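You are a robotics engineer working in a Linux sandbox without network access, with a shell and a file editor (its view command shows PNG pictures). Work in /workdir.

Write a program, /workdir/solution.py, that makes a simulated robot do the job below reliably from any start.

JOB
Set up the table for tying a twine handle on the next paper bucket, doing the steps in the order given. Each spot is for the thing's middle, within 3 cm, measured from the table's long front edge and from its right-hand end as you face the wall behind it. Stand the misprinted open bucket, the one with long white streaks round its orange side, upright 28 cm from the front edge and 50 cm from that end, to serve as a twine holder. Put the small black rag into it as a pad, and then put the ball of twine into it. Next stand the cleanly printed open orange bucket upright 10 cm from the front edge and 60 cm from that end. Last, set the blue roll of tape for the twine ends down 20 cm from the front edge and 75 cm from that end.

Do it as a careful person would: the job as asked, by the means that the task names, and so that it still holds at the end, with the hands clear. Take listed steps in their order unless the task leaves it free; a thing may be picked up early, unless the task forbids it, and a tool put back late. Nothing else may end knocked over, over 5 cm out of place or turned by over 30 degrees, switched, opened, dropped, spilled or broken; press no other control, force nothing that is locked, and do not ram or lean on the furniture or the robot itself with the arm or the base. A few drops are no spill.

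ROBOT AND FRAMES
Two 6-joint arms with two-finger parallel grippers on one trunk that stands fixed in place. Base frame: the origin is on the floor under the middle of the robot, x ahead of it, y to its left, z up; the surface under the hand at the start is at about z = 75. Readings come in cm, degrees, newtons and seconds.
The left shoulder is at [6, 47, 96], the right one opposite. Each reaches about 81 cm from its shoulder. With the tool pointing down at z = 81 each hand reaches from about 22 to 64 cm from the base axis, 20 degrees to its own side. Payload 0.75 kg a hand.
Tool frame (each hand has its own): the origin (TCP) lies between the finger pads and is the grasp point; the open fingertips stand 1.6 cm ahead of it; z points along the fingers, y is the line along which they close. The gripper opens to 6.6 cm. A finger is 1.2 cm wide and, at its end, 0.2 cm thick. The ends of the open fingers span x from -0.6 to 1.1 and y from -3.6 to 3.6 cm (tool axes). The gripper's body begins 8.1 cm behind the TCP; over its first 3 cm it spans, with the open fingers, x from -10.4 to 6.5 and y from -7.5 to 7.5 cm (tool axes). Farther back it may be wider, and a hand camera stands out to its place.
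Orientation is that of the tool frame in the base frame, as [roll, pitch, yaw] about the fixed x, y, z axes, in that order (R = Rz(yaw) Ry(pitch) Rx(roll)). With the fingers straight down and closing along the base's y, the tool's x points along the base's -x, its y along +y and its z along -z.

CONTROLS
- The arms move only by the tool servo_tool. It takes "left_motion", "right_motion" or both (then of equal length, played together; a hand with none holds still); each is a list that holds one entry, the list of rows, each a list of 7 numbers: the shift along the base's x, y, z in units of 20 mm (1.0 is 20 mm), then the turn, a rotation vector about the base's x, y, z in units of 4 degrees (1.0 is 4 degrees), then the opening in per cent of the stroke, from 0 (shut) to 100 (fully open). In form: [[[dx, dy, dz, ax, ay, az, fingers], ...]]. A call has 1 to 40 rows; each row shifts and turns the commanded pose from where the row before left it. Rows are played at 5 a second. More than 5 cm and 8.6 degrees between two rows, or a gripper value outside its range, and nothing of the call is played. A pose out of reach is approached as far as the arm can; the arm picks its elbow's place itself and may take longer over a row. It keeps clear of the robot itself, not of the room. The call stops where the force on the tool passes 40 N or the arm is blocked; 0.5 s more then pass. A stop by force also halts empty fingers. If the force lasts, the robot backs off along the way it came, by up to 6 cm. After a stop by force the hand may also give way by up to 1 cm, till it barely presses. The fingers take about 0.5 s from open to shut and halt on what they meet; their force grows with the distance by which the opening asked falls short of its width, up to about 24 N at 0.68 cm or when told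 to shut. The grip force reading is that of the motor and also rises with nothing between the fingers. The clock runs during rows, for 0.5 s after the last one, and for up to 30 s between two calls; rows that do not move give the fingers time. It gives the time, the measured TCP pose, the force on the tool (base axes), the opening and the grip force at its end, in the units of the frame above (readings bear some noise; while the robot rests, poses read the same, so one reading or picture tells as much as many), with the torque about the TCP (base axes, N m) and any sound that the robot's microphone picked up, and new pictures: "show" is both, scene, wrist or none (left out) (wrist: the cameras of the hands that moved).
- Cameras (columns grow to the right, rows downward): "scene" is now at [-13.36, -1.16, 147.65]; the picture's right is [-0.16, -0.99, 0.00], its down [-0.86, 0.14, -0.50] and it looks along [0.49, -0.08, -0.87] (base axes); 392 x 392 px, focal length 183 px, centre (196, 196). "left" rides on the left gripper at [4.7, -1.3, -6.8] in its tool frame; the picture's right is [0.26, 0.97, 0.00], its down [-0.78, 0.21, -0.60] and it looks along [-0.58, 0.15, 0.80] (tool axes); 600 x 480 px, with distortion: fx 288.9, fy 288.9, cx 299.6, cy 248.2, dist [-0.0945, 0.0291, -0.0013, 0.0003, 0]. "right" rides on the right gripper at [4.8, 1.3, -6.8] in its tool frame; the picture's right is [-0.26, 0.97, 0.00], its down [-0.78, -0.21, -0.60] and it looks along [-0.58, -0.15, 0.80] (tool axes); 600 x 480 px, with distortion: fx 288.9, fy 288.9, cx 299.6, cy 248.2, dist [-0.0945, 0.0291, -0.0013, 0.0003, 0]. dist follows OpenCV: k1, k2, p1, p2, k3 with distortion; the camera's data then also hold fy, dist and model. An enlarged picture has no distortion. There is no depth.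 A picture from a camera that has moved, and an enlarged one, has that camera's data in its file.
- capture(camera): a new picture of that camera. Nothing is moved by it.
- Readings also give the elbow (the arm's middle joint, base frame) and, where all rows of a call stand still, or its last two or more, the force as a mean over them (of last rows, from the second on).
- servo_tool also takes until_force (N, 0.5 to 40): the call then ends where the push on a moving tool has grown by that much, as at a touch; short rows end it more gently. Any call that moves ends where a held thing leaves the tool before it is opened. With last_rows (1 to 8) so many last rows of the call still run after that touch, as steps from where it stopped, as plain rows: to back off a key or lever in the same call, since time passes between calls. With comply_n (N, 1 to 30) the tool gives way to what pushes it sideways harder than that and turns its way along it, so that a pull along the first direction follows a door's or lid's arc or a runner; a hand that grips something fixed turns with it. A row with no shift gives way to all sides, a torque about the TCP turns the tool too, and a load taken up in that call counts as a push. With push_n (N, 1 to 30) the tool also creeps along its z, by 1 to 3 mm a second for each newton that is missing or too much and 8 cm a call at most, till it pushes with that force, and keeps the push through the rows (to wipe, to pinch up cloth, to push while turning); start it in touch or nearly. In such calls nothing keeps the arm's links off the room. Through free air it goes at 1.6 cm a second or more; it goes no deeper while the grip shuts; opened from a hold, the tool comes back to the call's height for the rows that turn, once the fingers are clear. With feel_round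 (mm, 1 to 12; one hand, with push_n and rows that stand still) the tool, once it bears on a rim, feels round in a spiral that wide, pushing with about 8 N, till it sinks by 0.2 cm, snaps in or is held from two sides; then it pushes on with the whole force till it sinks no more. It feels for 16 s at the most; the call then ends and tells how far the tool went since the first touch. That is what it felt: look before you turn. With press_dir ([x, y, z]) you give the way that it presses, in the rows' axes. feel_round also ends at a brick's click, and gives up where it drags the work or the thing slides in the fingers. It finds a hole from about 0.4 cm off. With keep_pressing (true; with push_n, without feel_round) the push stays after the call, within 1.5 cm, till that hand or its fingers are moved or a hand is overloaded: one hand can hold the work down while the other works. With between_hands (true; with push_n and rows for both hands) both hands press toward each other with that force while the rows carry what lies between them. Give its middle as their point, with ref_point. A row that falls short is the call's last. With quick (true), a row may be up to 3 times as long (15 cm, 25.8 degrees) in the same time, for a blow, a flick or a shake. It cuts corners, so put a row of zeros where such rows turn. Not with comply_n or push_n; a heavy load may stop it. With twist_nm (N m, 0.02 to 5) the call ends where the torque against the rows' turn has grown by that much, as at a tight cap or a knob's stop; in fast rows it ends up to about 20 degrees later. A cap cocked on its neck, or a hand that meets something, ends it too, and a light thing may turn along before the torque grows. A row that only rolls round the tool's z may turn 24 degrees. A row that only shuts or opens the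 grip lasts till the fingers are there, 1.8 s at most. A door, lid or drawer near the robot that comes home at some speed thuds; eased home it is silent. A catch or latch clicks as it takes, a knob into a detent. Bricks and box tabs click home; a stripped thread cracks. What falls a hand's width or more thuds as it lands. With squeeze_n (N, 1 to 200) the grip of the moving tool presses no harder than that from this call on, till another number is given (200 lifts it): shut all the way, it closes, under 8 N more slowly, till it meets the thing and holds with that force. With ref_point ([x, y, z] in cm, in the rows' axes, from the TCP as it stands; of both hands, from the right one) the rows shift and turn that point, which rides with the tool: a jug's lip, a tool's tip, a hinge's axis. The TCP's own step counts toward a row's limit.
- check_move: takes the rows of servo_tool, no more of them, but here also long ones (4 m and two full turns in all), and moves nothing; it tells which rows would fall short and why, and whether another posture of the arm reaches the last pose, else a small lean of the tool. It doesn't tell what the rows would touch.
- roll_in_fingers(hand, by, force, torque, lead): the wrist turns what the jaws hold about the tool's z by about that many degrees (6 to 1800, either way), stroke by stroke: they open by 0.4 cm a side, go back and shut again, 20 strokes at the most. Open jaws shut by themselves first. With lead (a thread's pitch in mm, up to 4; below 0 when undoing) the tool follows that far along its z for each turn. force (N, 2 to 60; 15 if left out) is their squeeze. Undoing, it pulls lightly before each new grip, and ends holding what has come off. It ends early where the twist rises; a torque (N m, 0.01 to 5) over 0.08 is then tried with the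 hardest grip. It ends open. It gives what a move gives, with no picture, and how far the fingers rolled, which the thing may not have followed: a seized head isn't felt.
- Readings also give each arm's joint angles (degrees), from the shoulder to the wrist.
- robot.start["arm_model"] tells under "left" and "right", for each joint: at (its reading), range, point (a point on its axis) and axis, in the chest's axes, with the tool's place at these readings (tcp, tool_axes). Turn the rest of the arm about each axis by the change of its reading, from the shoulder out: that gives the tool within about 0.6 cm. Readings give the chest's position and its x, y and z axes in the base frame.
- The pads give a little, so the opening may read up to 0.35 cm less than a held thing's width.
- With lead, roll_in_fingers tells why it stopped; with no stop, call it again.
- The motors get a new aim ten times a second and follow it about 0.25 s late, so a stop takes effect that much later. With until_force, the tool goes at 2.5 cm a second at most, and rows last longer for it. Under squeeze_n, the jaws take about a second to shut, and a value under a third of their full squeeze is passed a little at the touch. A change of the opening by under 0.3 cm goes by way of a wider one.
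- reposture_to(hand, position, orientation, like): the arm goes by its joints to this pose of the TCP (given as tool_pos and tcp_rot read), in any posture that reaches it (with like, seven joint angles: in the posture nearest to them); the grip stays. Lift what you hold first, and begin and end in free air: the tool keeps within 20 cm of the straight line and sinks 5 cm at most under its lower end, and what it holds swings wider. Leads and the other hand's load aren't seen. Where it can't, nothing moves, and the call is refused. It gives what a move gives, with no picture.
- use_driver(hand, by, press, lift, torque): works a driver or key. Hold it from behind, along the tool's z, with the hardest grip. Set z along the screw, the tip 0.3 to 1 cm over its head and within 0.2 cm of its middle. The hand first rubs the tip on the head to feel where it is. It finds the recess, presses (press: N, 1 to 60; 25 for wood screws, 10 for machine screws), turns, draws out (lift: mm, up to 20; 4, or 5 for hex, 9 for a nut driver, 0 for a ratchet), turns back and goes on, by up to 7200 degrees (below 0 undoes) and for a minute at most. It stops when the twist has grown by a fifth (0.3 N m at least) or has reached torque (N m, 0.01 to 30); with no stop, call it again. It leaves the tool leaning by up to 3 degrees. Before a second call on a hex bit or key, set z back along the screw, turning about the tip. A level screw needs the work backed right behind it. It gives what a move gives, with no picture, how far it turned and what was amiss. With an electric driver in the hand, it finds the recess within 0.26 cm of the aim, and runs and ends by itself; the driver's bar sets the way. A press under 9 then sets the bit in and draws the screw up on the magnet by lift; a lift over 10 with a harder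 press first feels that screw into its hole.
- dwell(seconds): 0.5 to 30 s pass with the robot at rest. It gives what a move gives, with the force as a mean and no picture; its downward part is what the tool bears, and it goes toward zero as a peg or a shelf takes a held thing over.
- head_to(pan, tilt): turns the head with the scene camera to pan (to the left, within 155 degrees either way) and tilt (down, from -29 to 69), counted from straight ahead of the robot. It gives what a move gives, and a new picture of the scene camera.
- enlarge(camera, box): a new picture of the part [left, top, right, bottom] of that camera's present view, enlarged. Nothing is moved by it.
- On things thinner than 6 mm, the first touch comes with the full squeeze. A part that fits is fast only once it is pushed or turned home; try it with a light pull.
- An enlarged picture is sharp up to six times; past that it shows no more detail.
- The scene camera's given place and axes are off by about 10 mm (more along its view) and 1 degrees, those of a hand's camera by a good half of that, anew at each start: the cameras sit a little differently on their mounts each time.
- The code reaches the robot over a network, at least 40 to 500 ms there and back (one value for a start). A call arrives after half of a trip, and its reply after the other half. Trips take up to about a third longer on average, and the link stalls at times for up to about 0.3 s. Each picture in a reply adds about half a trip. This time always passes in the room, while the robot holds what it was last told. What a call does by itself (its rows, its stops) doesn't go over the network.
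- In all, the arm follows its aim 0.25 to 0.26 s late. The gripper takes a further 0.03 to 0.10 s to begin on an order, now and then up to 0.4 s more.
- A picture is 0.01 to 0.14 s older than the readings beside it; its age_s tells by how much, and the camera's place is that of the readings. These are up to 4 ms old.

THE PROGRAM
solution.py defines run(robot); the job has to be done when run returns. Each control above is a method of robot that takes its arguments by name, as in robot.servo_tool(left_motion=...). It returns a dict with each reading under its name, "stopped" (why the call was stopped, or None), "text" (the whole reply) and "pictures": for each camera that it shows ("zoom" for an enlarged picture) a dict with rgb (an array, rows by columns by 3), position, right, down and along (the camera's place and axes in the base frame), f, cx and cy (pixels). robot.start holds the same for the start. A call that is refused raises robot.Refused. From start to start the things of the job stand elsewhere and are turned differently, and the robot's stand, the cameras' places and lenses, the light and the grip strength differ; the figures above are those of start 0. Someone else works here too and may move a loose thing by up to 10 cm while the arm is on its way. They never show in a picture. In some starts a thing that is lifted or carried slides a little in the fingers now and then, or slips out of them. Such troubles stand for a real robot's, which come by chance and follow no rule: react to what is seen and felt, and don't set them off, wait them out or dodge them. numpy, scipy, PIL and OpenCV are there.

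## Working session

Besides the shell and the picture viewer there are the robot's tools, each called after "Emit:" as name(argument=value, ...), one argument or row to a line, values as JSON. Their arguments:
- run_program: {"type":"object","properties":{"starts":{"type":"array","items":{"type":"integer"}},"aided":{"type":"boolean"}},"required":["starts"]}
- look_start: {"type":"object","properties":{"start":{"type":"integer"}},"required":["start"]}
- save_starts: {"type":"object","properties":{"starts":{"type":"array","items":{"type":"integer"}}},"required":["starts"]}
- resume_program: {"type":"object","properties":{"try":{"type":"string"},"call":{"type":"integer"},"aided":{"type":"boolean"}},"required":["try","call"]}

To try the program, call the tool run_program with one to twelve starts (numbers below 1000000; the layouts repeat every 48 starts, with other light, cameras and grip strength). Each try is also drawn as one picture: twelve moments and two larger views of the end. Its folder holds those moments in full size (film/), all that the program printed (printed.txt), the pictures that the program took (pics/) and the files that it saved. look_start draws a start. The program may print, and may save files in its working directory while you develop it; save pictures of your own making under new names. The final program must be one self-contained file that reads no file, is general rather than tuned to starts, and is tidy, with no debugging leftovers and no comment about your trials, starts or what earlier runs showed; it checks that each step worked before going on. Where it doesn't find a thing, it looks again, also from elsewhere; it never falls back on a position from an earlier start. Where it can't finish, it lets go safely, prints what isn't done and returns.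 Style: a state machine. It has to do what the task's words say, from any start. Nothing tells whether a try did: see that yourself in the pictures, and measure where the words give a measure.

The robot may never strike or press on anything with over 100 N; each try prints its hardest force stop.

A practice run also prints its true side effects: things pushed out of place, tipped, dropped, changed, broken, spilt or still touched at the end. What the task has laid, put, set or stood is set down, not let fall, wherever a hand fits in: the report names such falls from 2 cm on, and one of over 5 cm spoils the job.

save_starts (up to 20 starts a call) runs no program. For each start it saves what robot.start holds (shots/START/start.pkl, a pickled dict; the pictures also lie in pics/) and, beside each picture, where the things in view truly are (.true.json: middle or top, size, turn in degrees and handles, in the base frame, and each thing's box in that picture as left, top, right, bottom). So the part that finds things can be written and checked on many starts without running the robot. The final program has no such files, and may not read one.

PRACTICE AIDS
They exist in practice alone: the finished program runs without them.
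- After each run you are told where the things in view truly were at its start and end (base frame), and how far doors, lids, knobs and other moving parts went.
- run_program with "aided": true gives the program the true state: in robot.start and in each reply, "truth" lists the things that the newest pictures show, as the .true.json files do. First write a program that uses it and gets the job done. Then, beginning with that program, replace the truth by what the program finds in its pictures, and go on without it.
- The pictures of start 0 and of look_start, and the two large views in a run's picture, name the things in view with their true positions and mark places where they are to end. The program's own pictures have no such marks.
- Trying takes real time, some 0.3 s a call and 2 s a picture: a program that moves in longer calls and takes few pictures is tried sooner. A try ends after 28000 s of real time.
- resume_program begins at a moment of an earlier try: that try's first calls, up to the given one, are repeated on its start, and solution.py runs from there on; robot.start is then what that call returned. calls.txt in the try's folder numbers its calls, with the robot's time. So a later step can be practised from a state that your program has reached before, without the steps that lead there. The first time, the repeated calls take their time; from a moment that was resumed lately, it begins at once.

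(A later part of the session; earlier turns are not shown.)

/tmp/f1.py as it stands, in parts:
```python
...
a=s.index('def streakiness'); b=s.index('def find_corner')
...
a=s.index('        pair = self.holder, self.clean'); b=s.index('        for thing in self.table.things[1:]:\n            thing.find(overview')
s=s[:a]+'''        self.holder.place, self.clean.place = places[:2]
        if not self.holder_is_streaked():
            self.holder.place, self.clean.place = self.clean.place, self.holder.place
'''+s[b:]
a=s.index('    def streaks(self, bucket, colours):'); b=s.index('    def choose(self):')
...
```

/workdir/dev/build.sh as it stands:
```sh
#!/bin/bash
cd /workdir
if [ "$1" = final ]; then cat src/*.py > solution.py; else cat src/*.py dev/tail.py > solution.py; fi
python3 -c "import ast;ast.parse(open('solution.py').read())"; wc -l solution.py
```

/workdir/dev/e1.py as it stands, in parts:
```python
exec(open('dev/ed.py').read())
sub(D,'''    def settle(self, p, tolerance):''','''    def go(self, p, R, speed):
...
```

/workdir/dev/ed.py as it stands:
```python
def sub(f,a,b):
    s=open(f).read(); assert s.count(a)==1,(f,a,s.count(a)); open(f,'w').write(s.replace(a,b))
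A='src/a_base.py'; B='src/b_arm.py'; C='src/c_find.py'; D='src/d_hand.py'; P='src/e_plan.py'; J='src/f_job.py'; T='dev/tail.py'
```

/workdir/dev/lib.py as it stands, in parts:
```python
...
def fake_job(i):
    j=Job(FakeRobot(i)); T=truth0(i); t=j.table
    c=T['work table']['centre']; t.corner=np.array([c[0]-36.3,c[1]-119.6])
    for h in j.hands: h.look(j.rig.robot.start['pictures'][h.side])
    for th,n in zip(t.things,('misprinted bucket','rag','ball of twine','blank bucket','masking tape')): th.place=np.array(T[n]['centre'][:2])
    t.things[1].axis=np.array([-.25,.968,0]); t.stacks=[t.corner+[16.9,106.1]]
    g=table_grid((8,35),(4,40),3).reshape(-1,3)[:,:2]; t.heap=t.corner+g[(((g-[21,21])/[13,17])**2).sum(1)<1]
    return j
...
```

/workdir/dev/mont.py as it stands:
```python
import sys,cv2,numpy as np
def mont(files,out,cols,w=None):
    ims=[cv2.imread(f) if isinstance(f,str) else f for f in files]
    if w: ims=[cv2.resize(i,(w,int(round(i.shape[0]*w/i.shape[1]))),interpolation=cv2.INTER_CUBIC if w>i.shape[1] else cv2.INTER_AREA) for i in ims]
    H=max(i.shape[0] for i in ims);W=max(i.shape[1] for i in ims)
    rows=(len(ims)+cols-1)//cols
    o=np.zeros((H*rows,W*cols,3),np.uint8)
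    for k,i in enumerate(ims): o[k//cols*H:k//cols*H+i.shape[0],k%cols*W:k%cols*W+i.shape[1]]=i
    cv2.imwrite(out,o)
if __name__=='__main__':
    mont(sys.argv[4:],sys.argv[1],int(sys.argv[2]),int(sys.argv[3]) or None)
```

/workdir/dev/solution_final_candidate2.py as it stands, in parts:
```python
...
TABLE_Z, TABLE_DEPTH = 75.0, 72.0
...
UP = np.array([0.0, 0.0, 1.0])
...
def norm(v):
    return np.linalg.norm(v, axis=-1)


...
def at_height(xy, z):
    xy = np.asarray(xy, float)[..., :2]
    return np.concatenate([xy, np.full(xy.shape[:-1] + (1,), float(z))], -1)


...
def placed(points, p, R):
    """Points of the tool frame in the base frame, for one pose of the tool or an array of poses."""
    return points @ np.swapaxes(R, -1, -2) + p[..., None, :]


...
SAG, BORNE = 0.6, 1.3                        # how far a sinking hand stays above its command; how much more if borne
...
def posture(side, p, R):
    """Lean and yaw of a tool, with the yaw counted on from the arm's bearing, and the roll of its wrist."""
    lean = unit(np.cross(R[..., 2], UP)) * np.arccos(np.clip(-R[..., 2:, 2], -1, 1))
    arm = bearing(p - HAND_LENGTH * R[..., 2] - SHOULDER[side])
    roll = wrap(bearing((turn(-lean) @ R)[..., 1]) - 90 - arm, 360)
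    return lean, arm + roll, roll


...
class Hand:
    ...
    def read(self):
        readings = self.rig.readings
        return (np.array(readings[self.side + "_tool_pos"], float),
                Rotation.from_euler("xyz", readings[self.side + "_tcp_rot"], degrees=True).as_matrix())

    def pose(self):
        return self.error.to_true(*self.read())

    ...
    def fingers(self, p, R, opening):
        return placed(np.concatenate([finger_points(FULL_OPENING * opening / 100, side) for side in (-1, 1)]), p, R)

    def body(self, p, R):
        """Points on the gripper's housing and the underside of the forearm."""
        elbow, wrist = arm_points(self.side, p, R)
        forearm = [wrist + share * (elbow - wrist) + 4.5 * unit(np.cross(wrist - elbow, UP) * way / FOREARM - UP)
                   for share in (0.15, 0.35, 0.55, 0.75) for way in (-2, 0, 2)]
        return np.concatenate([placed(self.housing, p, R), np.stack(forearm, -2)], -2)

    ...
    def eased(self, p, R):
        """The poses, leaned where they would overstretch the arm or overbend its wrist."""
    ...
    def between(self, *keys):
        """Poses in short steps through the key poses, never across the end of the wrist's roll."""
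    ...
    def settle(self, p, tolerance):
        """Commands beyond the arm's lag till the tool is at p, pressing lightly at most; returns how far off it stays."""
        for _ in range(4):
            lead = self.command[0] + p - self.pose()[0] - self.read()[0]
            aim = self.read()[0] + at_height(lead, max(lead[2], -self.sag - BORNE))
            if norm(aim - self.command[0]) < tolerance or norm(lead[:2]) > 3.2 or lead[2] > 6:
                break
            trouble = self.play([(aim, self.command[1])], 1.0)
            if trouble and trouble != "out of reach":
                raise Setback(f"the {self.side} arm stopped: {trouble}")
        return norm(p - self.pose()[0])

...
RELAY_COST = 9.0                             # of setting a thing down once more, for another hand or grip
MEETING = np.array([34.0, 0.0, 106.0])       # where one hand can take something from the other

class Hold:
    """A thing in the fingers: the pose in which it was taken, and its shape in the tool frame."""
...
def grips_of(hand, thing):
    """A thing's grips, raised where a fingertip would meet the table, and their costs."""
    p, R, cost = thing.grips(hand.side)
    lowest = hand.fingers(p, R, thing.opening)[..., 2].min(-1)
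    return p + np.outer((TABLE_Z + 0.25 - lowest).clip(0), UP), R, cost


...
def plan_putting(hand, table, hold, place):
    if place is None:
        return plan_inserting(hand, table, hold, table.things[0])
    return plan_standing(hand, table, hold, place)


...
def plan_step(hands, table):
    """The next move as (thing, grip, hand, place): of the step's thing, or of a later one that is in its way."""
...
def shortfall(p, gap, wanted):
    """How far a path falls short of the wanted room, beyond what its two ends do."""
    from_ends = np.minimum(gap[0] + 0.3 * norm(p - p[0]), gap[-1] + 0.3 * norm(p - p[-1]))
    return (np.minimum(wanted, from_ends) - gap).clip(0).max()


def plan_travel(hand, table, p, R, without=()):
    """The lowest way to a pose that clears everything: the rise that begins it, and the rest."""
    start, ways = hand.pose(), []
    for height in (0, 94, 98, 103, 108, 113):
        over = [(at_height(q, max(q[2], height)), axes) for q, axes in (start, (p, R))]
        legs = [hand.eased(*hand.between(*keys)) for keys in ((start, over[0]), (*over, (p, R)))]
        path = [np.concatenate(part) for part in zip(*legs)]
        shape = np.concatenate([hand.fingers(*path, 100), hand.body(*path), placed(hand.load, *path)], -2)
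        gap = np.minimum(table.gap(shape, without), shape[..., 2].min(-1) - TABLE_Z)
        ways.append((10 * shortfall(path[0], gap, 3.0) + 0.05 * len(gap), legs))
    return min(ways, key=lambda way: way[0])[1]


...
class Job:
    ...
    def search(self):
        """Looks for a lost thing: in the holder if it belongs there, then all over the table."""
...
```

Emit:
resume_program(
  try="053_start6278",
  call=90,
)

```text
start 6278: the program ran to its end; ended at 164 s after 1 calls; force stops 0; side effects: ball is still touched; picture: runs/056_start6278/film.png
truly, at the start (base frame, cm): misprinted bucket middle [37.2, -3.2, 82.2], turned -171.0 degrees; work table middle [61.4, 66.4, 37.5], turned -90.0 degrees; rag middle [65.3, -28.0, 76.3], its own corners [[63.6, -23.7, 76.4], [66.0, -33.3, 76.4], [65.5, -32.7, 75.3], [63.1, -23.0, 75.3]], 33% lying open; ball of twine middle [55.3, 12.5, 78.6], turned -82.0 degrees; blank bucket middle [38.4, 17.6, 82.2], turned -175.0 degrees; masking tape middle [58.3, 29.3, 76.2], turned 144.0 degrees; twine length middle [40.1, -16.6, 75.1]; twine length middle [33.7, -23.0, 75.1]; twine length middle [38.2, -24.3, 76.7]; twine length middle [39.3, -25.1, 77.3]; twine length middle [38.3, -24.5, 76.6]; twine length middle [38.4, -24.6, 76.5]; twine length middle [38.3, -24.6, 76.4]; twine length middle [43.3, -21.6, 76.8]; twine length middle [43.3, -19.2, 75.8]; twine length middle [43.9, -19.4, 75.8]
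truly, at the end (base frame, cm): misprinted bucket middle [53.0, -3.3, 82.2], turned 150.0 degrees; work table middle [61.4, 66.4, 37.5], turned -90.0 degrees; rag middle [55.7, -2.7, 77.6], its own corners [[50.8, -3.8, 77.0], [59.5, -4.3, 79.7], [59.6, -1.9, 77.2], [52.1, -4.0, 76.1]], 32% lying open; ball of twine middle [64.7, 10.8, 91.3], turned -82.0 degrees; blank bucket middle [38.4, 17.6, 82.2], turned -175.0 degrees; masking tape middle [58.3, 29.3, 76.2], turned 144.0 degrees; twine length middle [40.6, -33.6, 76.9]; twine length middle [40.8, -34.1, 76.9]; twine length middle [42.6, -40.1, 77.1]; twine length middle [40.9, -32.1, 76.8]; twine length middle [40.8, -31.6, 76.7]; twine length middle [40.5, -32.8, 76.4]; twine length middle [40.9, -32.4, 76.5]; twine length middle [38.4, -30.8, 76.1]; twine length middle [38.4, -30.3, 76.0]; twine length middle [39.3, -29.4, 76.5]
left_tool_pos [63.08, 11.5, 94.39]
left_tcp_rot [-151.2, 23.0, -159.5]
left_force [1.8, -0.3, -10.5]
left_elbow [27.8, 33.7, 112.91]
```

Emit:
resume_program(
  try="053_start6278",
  call=92,
)

```text
start 6278: the program ran to its end; ended at 171 s after 1 calls; force stops 0; side effects: ball is still touched; ball does not stay where it was left; picture: runs/057_start6278/film.png
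truly, at the start (base frame, cm): misprinted bucket middle [37.2, -3.2, 82.2], turned -171.0 degrees; work table middle [61.4, 66.4, 37.5], turned -90.0 degrees; rag middle [65.3, -28.0, 76.3], its own corners [[63.6, -23.7, 76.4], [66.0, -33.3, 76.4], [65.5, -32.7, 75.3], [63.1, -23.0, 75.3]], 33% lying open; ball of twine middle [55.3, 12.5, 78.6], turned -82.0 degrees; blank bucket middle [38.4, 17.6, 82.2], turned -175.0 degrees; masking tape middle [58.3, 29.3, 76.2], turned 144.0 degrees; twine length middle [40.1, -16.6, 75.1]; twine length middle [33.7, -23.0, 75.1]; twine length middle [38.2, -24.3, 76.7]; twine length middle [39.3, -25.1, 77.3]; twine length middle [38.3, -24.5, 76.6]; twine length middle [38.4, -24.6, 76.5]; twine length middle [38.3, -24.6, 76.4]; twine length middle [43.3, -21.6, 76.8]; twine length middle [43.3, -19.2, 75.8]; twine length middle [43.9, -19.4, 75.8]
truly, at the end (base frame, cm): misprinted bucket middle [51.6, -4.9, 82.2], turned 159.0 degrees; work table middle [61.4, 66.4, 37.5], turned -90.0 degrees; rag middle [54.2, -3.9, 77.6], its own corners [[49.6, -5.8, 77.0], [58.2, -4.7, 79.6], [58.0, -2.4, 77.2], [50.9, -5.8, 76.1]], 33% lying open; ball of twine middle [34.6, -0.7, 83.8], turned -69.0 degrees; blank bucket middle [38.4, 17.6, 82.2], turned -175.0 degrees; masking tape middle [58.3, 29.3, 76.2], turned 144.0 degrees; twine length middle [40.1, -16.6, 75.1]; twine length middle [43.3, -19.2, 75.8]; twine length middle [47.0, -17.2, 76.1]; twine length middle [43.9, -19.4, 75.8]; twine length middle [47.4, -17.4, 76.0]; twine length middle [33.7, -23.0, 75.1]; twine length middle [43.3, -21.6, 76.8]; twine length middle [42.2, -22.3, 75.7]; twine length middle [42.6, -22.3, 75.7]; twine length middle [38.2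, -24.3, 76.7]
left_tool_pos [32.34, -0.6, 86.2]
left_tcp_rot [-149.9, 24.5, -149.0]
left_force [0.8, -2.5, 5.1]
left_elbow [12.8, 27.69, 118.81]
```

```bash
cd /workdir && dev/build.sh final && cmp solution.py dev/solution_final_candidate2.py && echo restored
```

```text
1707 solution.py
restored
```

```bash
cd /workdir && cat dev/lib.py; ls runs/053_start6278; python3 - <<'E'
import glob,re,numpy as np
# how often does a rise end short without a settle, and by how much
import collections
out=[]
for d in sorted(glob.glob('/workdir/runs/05[0-5]_*')):
    try: L=open(d+'/dev.txt').read().split('\n')
    except: continue
    for i,l in enumerate(L):
        if 'STATE carry ball' in l or 'STATE carry rag' in l:
            seq=[]
            for m in L[i+1:i+6]:
                g=re.search(r' ([lr]) p\[(.*?)\] ln(\d+).*lag\[(.*?)\]',m)
                if not g: break
                seq.append(f"z{float(g[2].split()[2]):.1f}/lag{float(g[4].split()[2]):.1f}")
            out.append(d[-13:]+' '+l.split()[3]+' '+' '.join(seq))
print('\n'.join(out))
E
```

```text
import sys,pickle,time,glob,json
sys.path.insert(0,'/workdir/dev')
for f in sorted(glob.glob('/workdir/src/*.py')): exec(compile(open(f).read(),f,'exec'))
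from mont import mont
from common import truth0
np.set_printoptions(precision=2,suppress=True,linewidth=170)
class FakeRobot:
    class Refused(Exception): pass
    def __init__(s,i): s.start=pickle.load(open(f'/workdir/shots/{i}/start.pkl','rb'))
def fake_job(i):
    j=Job(FakeRobot(i)); T=truth0(i); t=j.table
    c=T['work table']['centre']; t.corner=np.array([c[0]-36.3,c[1]-119.6])
    for h in j.hands: h.look(j.rig.robot.start['pictures'][h.side])
    for th,n in zip(t.things,('misprinted bucket','rag','ball of twine','blank bucket','masking tape')): th.place=np.array(T[n]['centre'][:2])
    t.things[1].axis=np.array([-.25,.968,0]); t.stacks=[t.corner+[16.9,106.1]]
    g=table_grid((8,35),(4,40),3).reshape(-1,3)[:,:2]; t.heap=t.corner+g[(((g-[21,21])/[13,17])**2).sum(1)<1]
    return j
import os
def run_dir(k):
    return k if os.path.isdir(k) else sorted(glob.glob(f'/workdir/runs/{k}*'))[-1]
def pic_files(d):
    calls=[l.split() for l in open(d+'/calls.txt')]
    ns=[int(c[0]) for c in calls if len(c)>3 and c[3] in('capture','enlarge')]
    fs=sorted([f for f in glob.glob(d+'/pics/*.png') if '/000_' not in f and 'scene' not in f],key=lambda f:int(os.path.basename(f).split('_')[0]))
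    return dict(zip(ns,fs))
def load_looks(d):
    L,corner,heap=pickle.load(open(d+'/looks.pkl','rb')); F=pic_files(d)
    for l in L:
        l['file']=F.get(l['n']) if l['n'] else f"{d}/pics/000_{l['cam']}.png"; l['corner']=corner
    return L
def colours_of(l):
    pic=json.load(open(l['file'][:-4]+'.json')); pic['rgb']=cv2.imread(l['file'])[...,::-1].copy()
    v=View(pic); v.R,v.C=l['R'],l['C']; c=Colours(v,l['cloth'])
    if 'pose' in l: c.hide(*[placed(P,*l['pose']) for P in [finger_points(l['width'],s,.3) for s in(-1,1)]+[l['load']]])
    return c
calls.txt
film
film.png
pics
printed.txt
solution.py
050_start4251 rag z95.3/lag-2.7 z98.5/lag-2.2 z100.2/lag-0.2
050_start4251 ball z94.6/lag-3.4 z86.3/lag0.2
050_start4251 ball z100.9/lag-2.1 z103.2/lag-1.9 z99.0/lag-0.1
050_start4443 rag z91.2/lag-2.8 z95.0/lag-1.8 z97.3/lag-2.8
050_start4443 ball z94.9/lag-3.1 z86.4/lag0.2
050_start4443 ball z95.8/lag-2.2 z97.9/lag-2.4 z97.9/lag-0.7
050_start4465 rag z95.9/lag-2.2 z99.2/lag-0.9 z100.4/lag0.1
050_start4465 ball z94.3/lag-3.7 z95.4/lag-2.8
050_start4525 rag z95.6/lag-2.4 z99.6/lag-0.8 z97.5/lag-1.3 z98.3/lag-1.9
050_start4525 ball z95.1/lag-3.0 z99.6/lag-1.4 z98.2/lag-1.2 z97.4/lag-0.8
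050_start4570 rag z95.5/lag-2.5 z99.6/lag-0.9 z98.2/lag-0.7 z99.8/lag-0.4
050_start4570 ball z95.2/lag-2.8 z100.3/lag-0.5 z96.8/lag-1.7 z97.6/lag-0.6
050_start4631 rag z95.6/lag-2.5 z100.0/lag-0.4 z97.5/lag-1.0 z100.8/lag-0.0
050_start4631 ball z95.4/lag-2.6 z98.3/lag-2.3 z97.7/lag-0.6
050_start4668 rag z95.4/lag-2.6 z97.8/lag-2.8 z102.0/lag0.2
050_start4668 ball z95.2/lag-2.8 z100.0/lag-0.7 z97.0/lag-1.8 z97.4/lag-0.8
050_start4733 rag z95.9/lag-2.0 z99.5/lag-0.6 z98.2/lag-0.4 z100.5/lag-0.1
050_start4733 ball z95.2/lag-2.7 z100.1/lag-0.6 z97.4/lag-1.2 z86.6/lag0.3
050_start4733 ball z102.3/lag-0.6 z99.3/lag0.3
051_start4827 rag z91.5/lag-2.5 z94.7/lag-1.8 z98.0/lag-2.2
051_start4827 ball z95.1/lag-2.9 z99.7/lag-1.2 z97.8/lag-1.4 z86.3/lag0.1
051_start4827 ball z96.1/lag-1.9 z97.9/lag-2.0 z98.1/lag-0.1
051_start4877 rag z95.7/lag-2.2 z98.7/lag-1.6 z99.1/lag-1.3
051_start4877 ball z95.2/lag-2.8 z99.6/lag-1.2 z97.3/lag-1.9 z86.4/lag0.2
051_start4877 ball z96.0/lag-1.9 z99.5/lag-0.4 z97.2/lag-1.2 z96.8/lag-1.5
051_start4927 rag z95.9/lag-2.1 z99.3/lag-0.8 z99.9/lag-0.0
051_start4927 ball z95.1/lag-2.9 z100.0/lag-0.9 z96.9/lag-2.0 z86.4/lag0.2
051_start4927 ball z96.1/lag-1.9 z98.4/lag-1.5 z98.4/lag-0.3
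051_start4946 rag z100.6/lag-2.4 z104.7/lag-0.7 z102.6/lag-1.1 z100.8/lag0.1
051_start4946 ball z96.0/lag-2.0 z98.2/lag-1.8 z97.6/lag-0.7
051_start4996 rag z95.9/lag-2.2 z98.5/lag-1.7 z99.9/lag-0.2
051_start4996 ball z94.8/lag-3.2 z86.7/lag0.5
051_start4996 ball z95.4/lag-2.6 z98.9/lag-1.8 z97.9/lag-0.5
051_start5047 rag z96.1/lag-1.9 z98.5/lag-1.3 z99.8/lag0.1
051_start5047 ball z95.3/lag-2.6 z100.3/lag-0.4 z96.8/lag-1.6 z86.3/lag0.1
051_start5047 ball z96.4/lag-1.6 z98.0/lag-1.7 z98.2/lag-0.1
051_start5105 rag z95.8/lag-2.2 z99.6/lag-0.7 z97.4/lag-1.2 z100.6/lag0.5
051_start5105 ball z95.5/lag-2.5 z99.0/lag-1.6 z86.3/lag0.1
051_start5105 ball z95.9/lag-2.1 z99.2/lag-0.8 z98.4/lag-0.2
051_start5156 rag z95.7/lag-2.2 z100.0/lag-0.2 z97.5/lag-0.7 z100.3/lag0.0
051_start5156 ball z95.1/lag-2.9 z100.3/lag-0.6 z96.7/lag-1.9 z86.5/lag0.3
051_start5156 ball z101.1/lag-1.9 z105.2/lag0.2 z103.0/lag-0.2 z98.6/lag-0.1
051_start5209 rag z95.2/lag-2.9 z99.4/lag-1.4 z101.5/lag-0.2
051_start5209 ball z95.2/lag-2.8 z100.3/lag-0.5 z97.4/lag-1.1 z97.5/lag-0.7
051_start5262 rag z100.5/lag-2.5 z105.2/lag-0.3 z101.6/lag-1.8 z101.0/lag0.3
051_start5262 ball z96.0/lag-2.0 z99.0/lag-1.1 z98.0/lag-0.4
052_start4465 rag z95.8/lag-2.3 z99.5/lag-0.7 z97.5/lag-1.2 z100.2/lag-0.1
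052_start4465 ball z94.9/lag-3.2 z96.9/lag-1.2
052_start4525 rag z95.7/lag-2.3 z99.6/lag-0.7 z97.5/lag-1.1 z99.8/lag-0.4
052_start4525 ball z95.3/lag-2.7 z100.1/lag-0.6 z97.5/lag-1.0 z98.4/lag-0.0
052_start4668 rag z95.1/lag-2.9 z98.5/lag-2.4 z101.9/lag0.1
052_start4668 ball z95.4/lag-2.6 z98.5/lag-2.1 z97.9/lag-0.4
052_start4827 rag z91.1/lag-2.9 z95.0/lag-1.9 z97.3/lag-2.7
052_start4827 ball z95.2/lag-2.8 z99.2/lag-1.6 z86.2/lag0.1
052_start4827 ball z95.8/lag-2.2 z98.3/lag-1.9 z97.8/lag-0.4
052_start4996 rag z95.9/lag-2.1 z98.4/lag-1.7 z99.9/lag-0.2
052_start4996 ball z94.8/lag-3.2 z86.6/lag0.5
052_start4996 ball z96.2/lag-1.9 z98.5/lag-1.4 z98.1/lag-0.4
052_start5047 rag z96.4/lag-1.6 z98.4/lag-1.2 z99.9/lag0.2
052_start5047 ball z95.5/lag-2.5 z100.2/lag-0.2 z96.9/lag-1.4 z86.3/lag0.1
052_start5047 ball z96.6/lag-1.4 z98.5/lag0.0
052_start5105 rag z95.6/lag-2.4 z99.9/lag-0.5 z97.4/lag-1.1 z100.1/lag-0.0
052_start5105 ball z95.3/lag-2.7 z99.2/lag-1.6 z86.2/lag0.0
052_start5105 ball z96.1/lag-1.9 z99.6/lag-0.4 z98.0/lag-0.4 z98.5/lag-0.0
052_start5209 rag z95.5/lag-2.5 z100.2/lag-0.3 z97.9/lag-0.4 z101.7/lag-0.1
052_start5209 ball z95.0/lag-3.1 z97.2/lag-0.8
055_start6278 rag z95.3/lag-2.7 z99.9/lag-0.7 z97.6/lag-1.1 z100.4/lag-0.2
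055_start6278 ball z95.0/lag-3.1 z86.3/lag0.2
055_start6278 ball z95.9/lag-2.1 z98.5/lag-1.6 z97.8/lag-0.5
```

```bash
cd /workdir && cat > dev/tr1.py <<'E'
exec(open('/workdir/dev/lib.py').read())
j=fake_job(0); t=j.table; t.corner=np.array([25.1,-53.2]); t.stacks=[t.corner+[16.9,106.1]]; t.heap=t.heap+[5,0]
for th,p in zip(t.things,((53,-3.3),(0,0),(65.3,10.8),(38.4,17.6),(58.3,29.3))): th.place=np.array(p,float)
t.things[1].place=None; t.things[0].done=t.things[1].done=True
ball=t.things[2]
x,n,h,place=plan_step(j.hands,t); print(x.name,h.side,n,place)
p,R=[a[n] for a in grips_of(h,ball)[:2]]; hold=Hold(ball,p,R); h.load=hold.points
c,q,S=plan_putting(h,t,hold,place); print(p,np.degrees(norm(posture(h.side,p,R)[0])),q)
h.pose=lambda:(p+2.5*UP,R)
start=h.pose(); q=q+4*UP
for height in (0,94,98,103,108):
    over=[(at_height(a,max(a[2],height)),b) for a,b in (start,(q,S))]
    legs=[h.eased(*h.between(*k)) for k in ((start,over[0]),(*over,(q,S)))]
    path=[np.concatenate(part) for part in zip(*legs)]
    shape=np.concatenate([h.fingers(*path,100),h.body(*path),placed(h.load,*path)],-2)
    gap=np.minimum(t.gap(shape,[ball]),shape[...,2].min(-1)-TABLE_Z)
    print(height,np.max(shortfall(path[0],gap,3.0)).round(2),gap.round(1))
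legs=plan_travel(h,t,q,S,[ball]); print('chosen',legs[0][0][-1])
E
python3 dev/tr1.py
```

```text
ball of twine left 37 [33.8 -1.2]
[64.45 11.56 80.48] 37.5 [32.95 -0.44 81.93]
0 6.59 [ 2.5  2.5  2.3  1.2  0.4 -0.4 -0.9 -1.4 -1.8 -2.3 -2.7 -3.3 -3.6 -3.4 -3.  -2.7 -2.4 -2.  -1.5 -1.1 -0.9 -0.1  0.6  1.8  3.1]
94 3.22 [ 2.5  3.7  4.2  4.6  5.2  6.1  6.4  6.6  7.   7.   5.9  4.9  3.8  2.6  1.4  0.4  0.2  0.2  0.2 -0.  -0.2 -0.2  0.1  0.2  0.2  0.2  0.9  2.   3.2  4.3  5.3  6.1  6.8
  6.   5.1  4.4  3.8  3.4  3.1]
98 0.0 [2.5 3.7 4.2 4.6 5.2 6.1 6.4 6.6 7.  7.6 8.  8.6 8.7 7.5 6.5 5.6 4.9 4.4 4.1 3.6 3.3 3.2 3.1 3.1 3.1 3.1 3.2 3.4 3.8 4.3 4.7 5.3 6.  6.9 7.9 9.  8.5 7.7 6.8 5.9 5.1 4.4
 3.8 3.4 3.1]
103 0.0 [ 2.5  3.7  4.3  4.6  5.4  6.3  6.4  6.7  7.2  7.8  8.3  9.   9.9 10.9 12.  12.  11.2 10.5 10.   9.5  8.9  8.6  8.3  8.2  8.1  8.1  8.1  8.1  8.1  8.2  8.2  8.4  8.7
  9.2  9.7 10.2 10.7 11.4 12.2 11.2 10.2  9.4  8.8  8.   7.1  6.2  5.3  4.5  3.8  3.4  3.1]
108 0.0 [ 2.5  3.7  4.3  4.7  5.5  6.4  6.5  6.8  7.4  7.9  8.5  9.3 10.2 11.3 12.5 13.6 14.  14.4 14.6 15.2 15.2 14.7 14.1 13.7 13.5 13.3 13.2 13.1 13.1 13.1 13.1 13.1 13.1
 13.2 13.3 13.5 13.8 14.2 14.7 15.2 15.7 16.3 15.  13.8 12.7 11.6 10.5  9.7  8.9  8.3  7.3  6.4  5.5  4.6  3.9  3.4  3.1]
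chosen [64.45 11.56 98.  ]
```

```bash
cd /workdir && rm -rf dev/src_bak5 && cp -r src dev/src_bak5 && python3 - <<'E'
exec(open('dev/ed.py').read())
sub(D,"at_height(lead, max(lead[2], -self.sag - BORNE))","at_height(lead, np.clip(lead[2], -self.sag - BORNE, 6.5))")
sub(D," or norm(lead[:2]) > 3.2 or lead[2] > 6:"," or norm(lead[:2]) > 3.2:")
sub(P,"""    return (np.minimum(wanted, from_ends) - gap).clip(0).max()""","""    short = (np.minimum(wanted, from_ends) - gap).clip(0)
    return short.max() + short.mean()""")
sub(P,'"""How far a path falls short of the wanted room, beyond what its two ends do."""','"""How far a path falls short of the wanted room, at worst and on average, beyond what its two ends do."""')
sub(P,"for height in (0, 94, 98, 103, 108, 113):","for height in (0, 92, 96, 100, 104, 108, 113):")
sub(P,"gap = np.minimum(table.gap(shape, without), shape[..., 2].min(-1) - TABLE_Z)","gap = np.minimum(table.gap(shape - DROOP * UP, without), shape[..., 2].min(-1) - TABLE_Z)")
sub(P,"MEETING = np.array(","DROOP = 1.5                                  # how far a travelling hand may hang under its path\nMEETING = np.array(")
E
python3 dev/tr1.py | tail -1
cat > dev/moved.py <<'E'
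import glob,re,sys,numpy as np
for pat in sys.argv[1:]:
  for d in sorted(glob.glob(f'/workdir/runs/{pat}_*')):
    try: L=open(d+'/dev.txt').read().split('\n')
    except FileNotFoundError: continue
    st=''; out=[]
    for l in L:
        m=re.search(r'STATE (\w+) (\w+)',l)
        if m: st=m[1]+' '+m[2]
        m=re.search(r'^(\d+) +MOVED (.*?) (\[.*?\]) (\d+) (\[.*?\])',l)
        if m and ('bucket' in m[2] or 'tape' in m[2]):
            v=np.array(eval(m[5]))-eval(m[3])
            own=st.split()[1][:4] in {'misprinted bucket':'misp','blank bucket':'clea','masking tape':'tape'}[m[2]]
            if np.linalg.norm(v[:2])>0.45 and not (own and st.split()[0] in('put','take')): out.append(f"{m[2][:5]} {v.round(1)} @{m[4]}-{m[1]} {st}")
    if out: print(d[14:],' | '.join(out))
E
python3 dev/moved.py '04[5-9]' '05[0-5]'
```

```text
chosen [ 64.45  11.56 100.  ]
045_start4251 maski [-12.7 -11.1   0. ] @150-168 check tape
050_start4251 maski [-12.1 -11.5   0. ] @147-163 check tape | maski [-0.8 -0.1  0. ] @168-182 check tape
050_start4443 maski [-12.3 -11.2   0. ] @147-164 check tape
050_start4465 mispr [ 0.3 -0.4  0. ] @90-91 put ball | maski [-14.5  -8.    0. ] @123-138 choose tape
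050_start4525 maski [-7.8 -3.1  0. ] @138-141 reach tape | maski [-8.9 -4.9  0. ] @144-159 choose tape
050_start4570 maski [-13.1  -3.8   0. ] @124-140 choose tape
050_start4631 mispr [ 0.3 -0.4  0. ] @87-88 put ball | blank [ 3.2 -7.4  0. ] @99-100 reach clean
051_start4827 maski [-12.  -11.1   0. ] @155-173 choose tape
051_start4877 blank [ 3.8 -1.4  0. ] @159-160 reach clean | blank [ 2.  -0.7  0. ] @160-161 reach clean | blank [ 1.3 -0.5  0. ] @161-162 reach clean
051_start4927 maski [-12.4  -8.2   0. ] @151-170 choose tape
051_start4996 blank [ 5.8 -0.2  0. ] @64-65 reach ball | maski [-14.9  -8.2   0. ] @179-197 choose tape
051_start5105 maski [-12.2  -5.3   0. ] @171-190 choose tape
051_start5156 maski [-11.3  -9.4   0. ] @156-171 choose tape
051_start5209 mispr [ 0.5 -0.4  0. ] @86-87 put ball
052_start4465 blank [ 2.9 -0.4  0. ] @101-102 reach clean | blank [ 4.3 -0.5  0. ] @102-103 reach clean | blank [ 2.6 -0.4  0. ] @103-104 reach clean | maski [-14.6  -7.8   0. ] @127-142 choose tape
052_start4525 maski [ 0.9 -8.   0. ] @123-133 recover tape | maski [-18.   -0.2  -3. ] @151-157 choose tape
052_start4668 maski [-13.   -7.1   0. ] @122-137 choose tape
052_start4827 maski [-12.  -11.3   0. ] @153-171 choose tape
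052_start4996 maski [-14.9  -8.    0. ] @154-170 choose tape
052_start5047 blank [6.7 1.  0. ] @91-92 choose ball
052_start5105 maski [-12.7  -5.5   0. ] @154-168 choose tape
055_start6278 maski [-12.5  -7.6   0. ] @151-165 check tape
```

```bash
cd /workdir && awk '$1>=86 && $1<=95' runs/052_start5047/dev.txt | cut -c1-200; dev/build.sh
```

```text
86   l p[28.72 -5.72 82.49] ln13 yw-60 lag[-0.08  0.91 -2.15] F[0.5, 0.0, -6.2] w6.59 t169.1   
87   l p[28.76 -5.91 83.5 ] ln12 yw-60 lag[-0.16  0.95 -2.53] F[0.5, 1.1, -7.8] w6.59 t170.5   
88   l p[28.71 -6.06 84.01] ln13 yw-60 lag[-0.21  0.8  -2.02] F[5.8, -14.2, -3.3] w3.96 t172.5  {'squeeze_n': 200} 
89   l p[27.99 -4.84 91.2 ] ln10 yw-60 lag[ 0.05  0.51 -2.21] F[0.2, 0.8, -9.0] w3.96 t174.9   
90   l p[28.06 -5.49 94.35] ln11 yw-60 lag[ 0.15  0.38 -1.25] F[-3.6, 10.5, -7.1] w3.96 t176.4   
90 STATE check ball of twine {'at': 90, 'centre': [29.2, -6.1, 78.6], 'tilt': 0}
91   look l innov[-0.01  0.02 -0.08] [ 0.02 -0.09 -0.01]
91    find ball of twine: True [29.3 -6.3]  err[ 0.1 -0.2] at91 z78.6 tilt0
91 STATE choose ball of twine {'at': 91, 'centre': [29.2, -6.1, 78.6], 'tilt': 0}
92    MOVED blank bucket [28.8, 12.0, 82.2] 91 [35.5, 13.0, 82.2]
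92   l p[ 26.18  35.96 112.02] ln1 yw-0 lag[ 0.18 -0.04  0.02] F[1.9, -2.7, -6.9] w3.96 t181.1   
93    find misprinted bucket: True [48.  -8.7]  err[ 0.2 -0.1] at93 z82.2 tilt0
93    find clean bucket: True [35.6 12.9]  err[ 0.1 -0.1] at93 z82.2 tilt0
93    find ball of twine: True [29.3 -6.4]  err[ 0.1 -0.3] at93 z78.6 tilt0
93    find tape: True [53.3 25.4]  err[-0.  -0.1] at93 z76.2 tilt0
93 STATE reach ball of twine {'at': 93, 'centre': [29.2, -6.1, 78.6], 'tilt': 0}
93    plan ball of twine right 6 None 1.6s
94   r p[25.22 -8.49 95.81] ln15 yw-0 lag[-0.19 -0.56  0.53] F[-5.4, -15.3, -2.2] w6.59 t186.9   
95   look r innov[-0.11 -0.02 -0.11] [ 0.07 -0.15  0.01]
95    find ball of twine: True [29.2 -6.4]  err[ 0.  -0.3] at95 z78.6 tilt0
1786 solution.py
```

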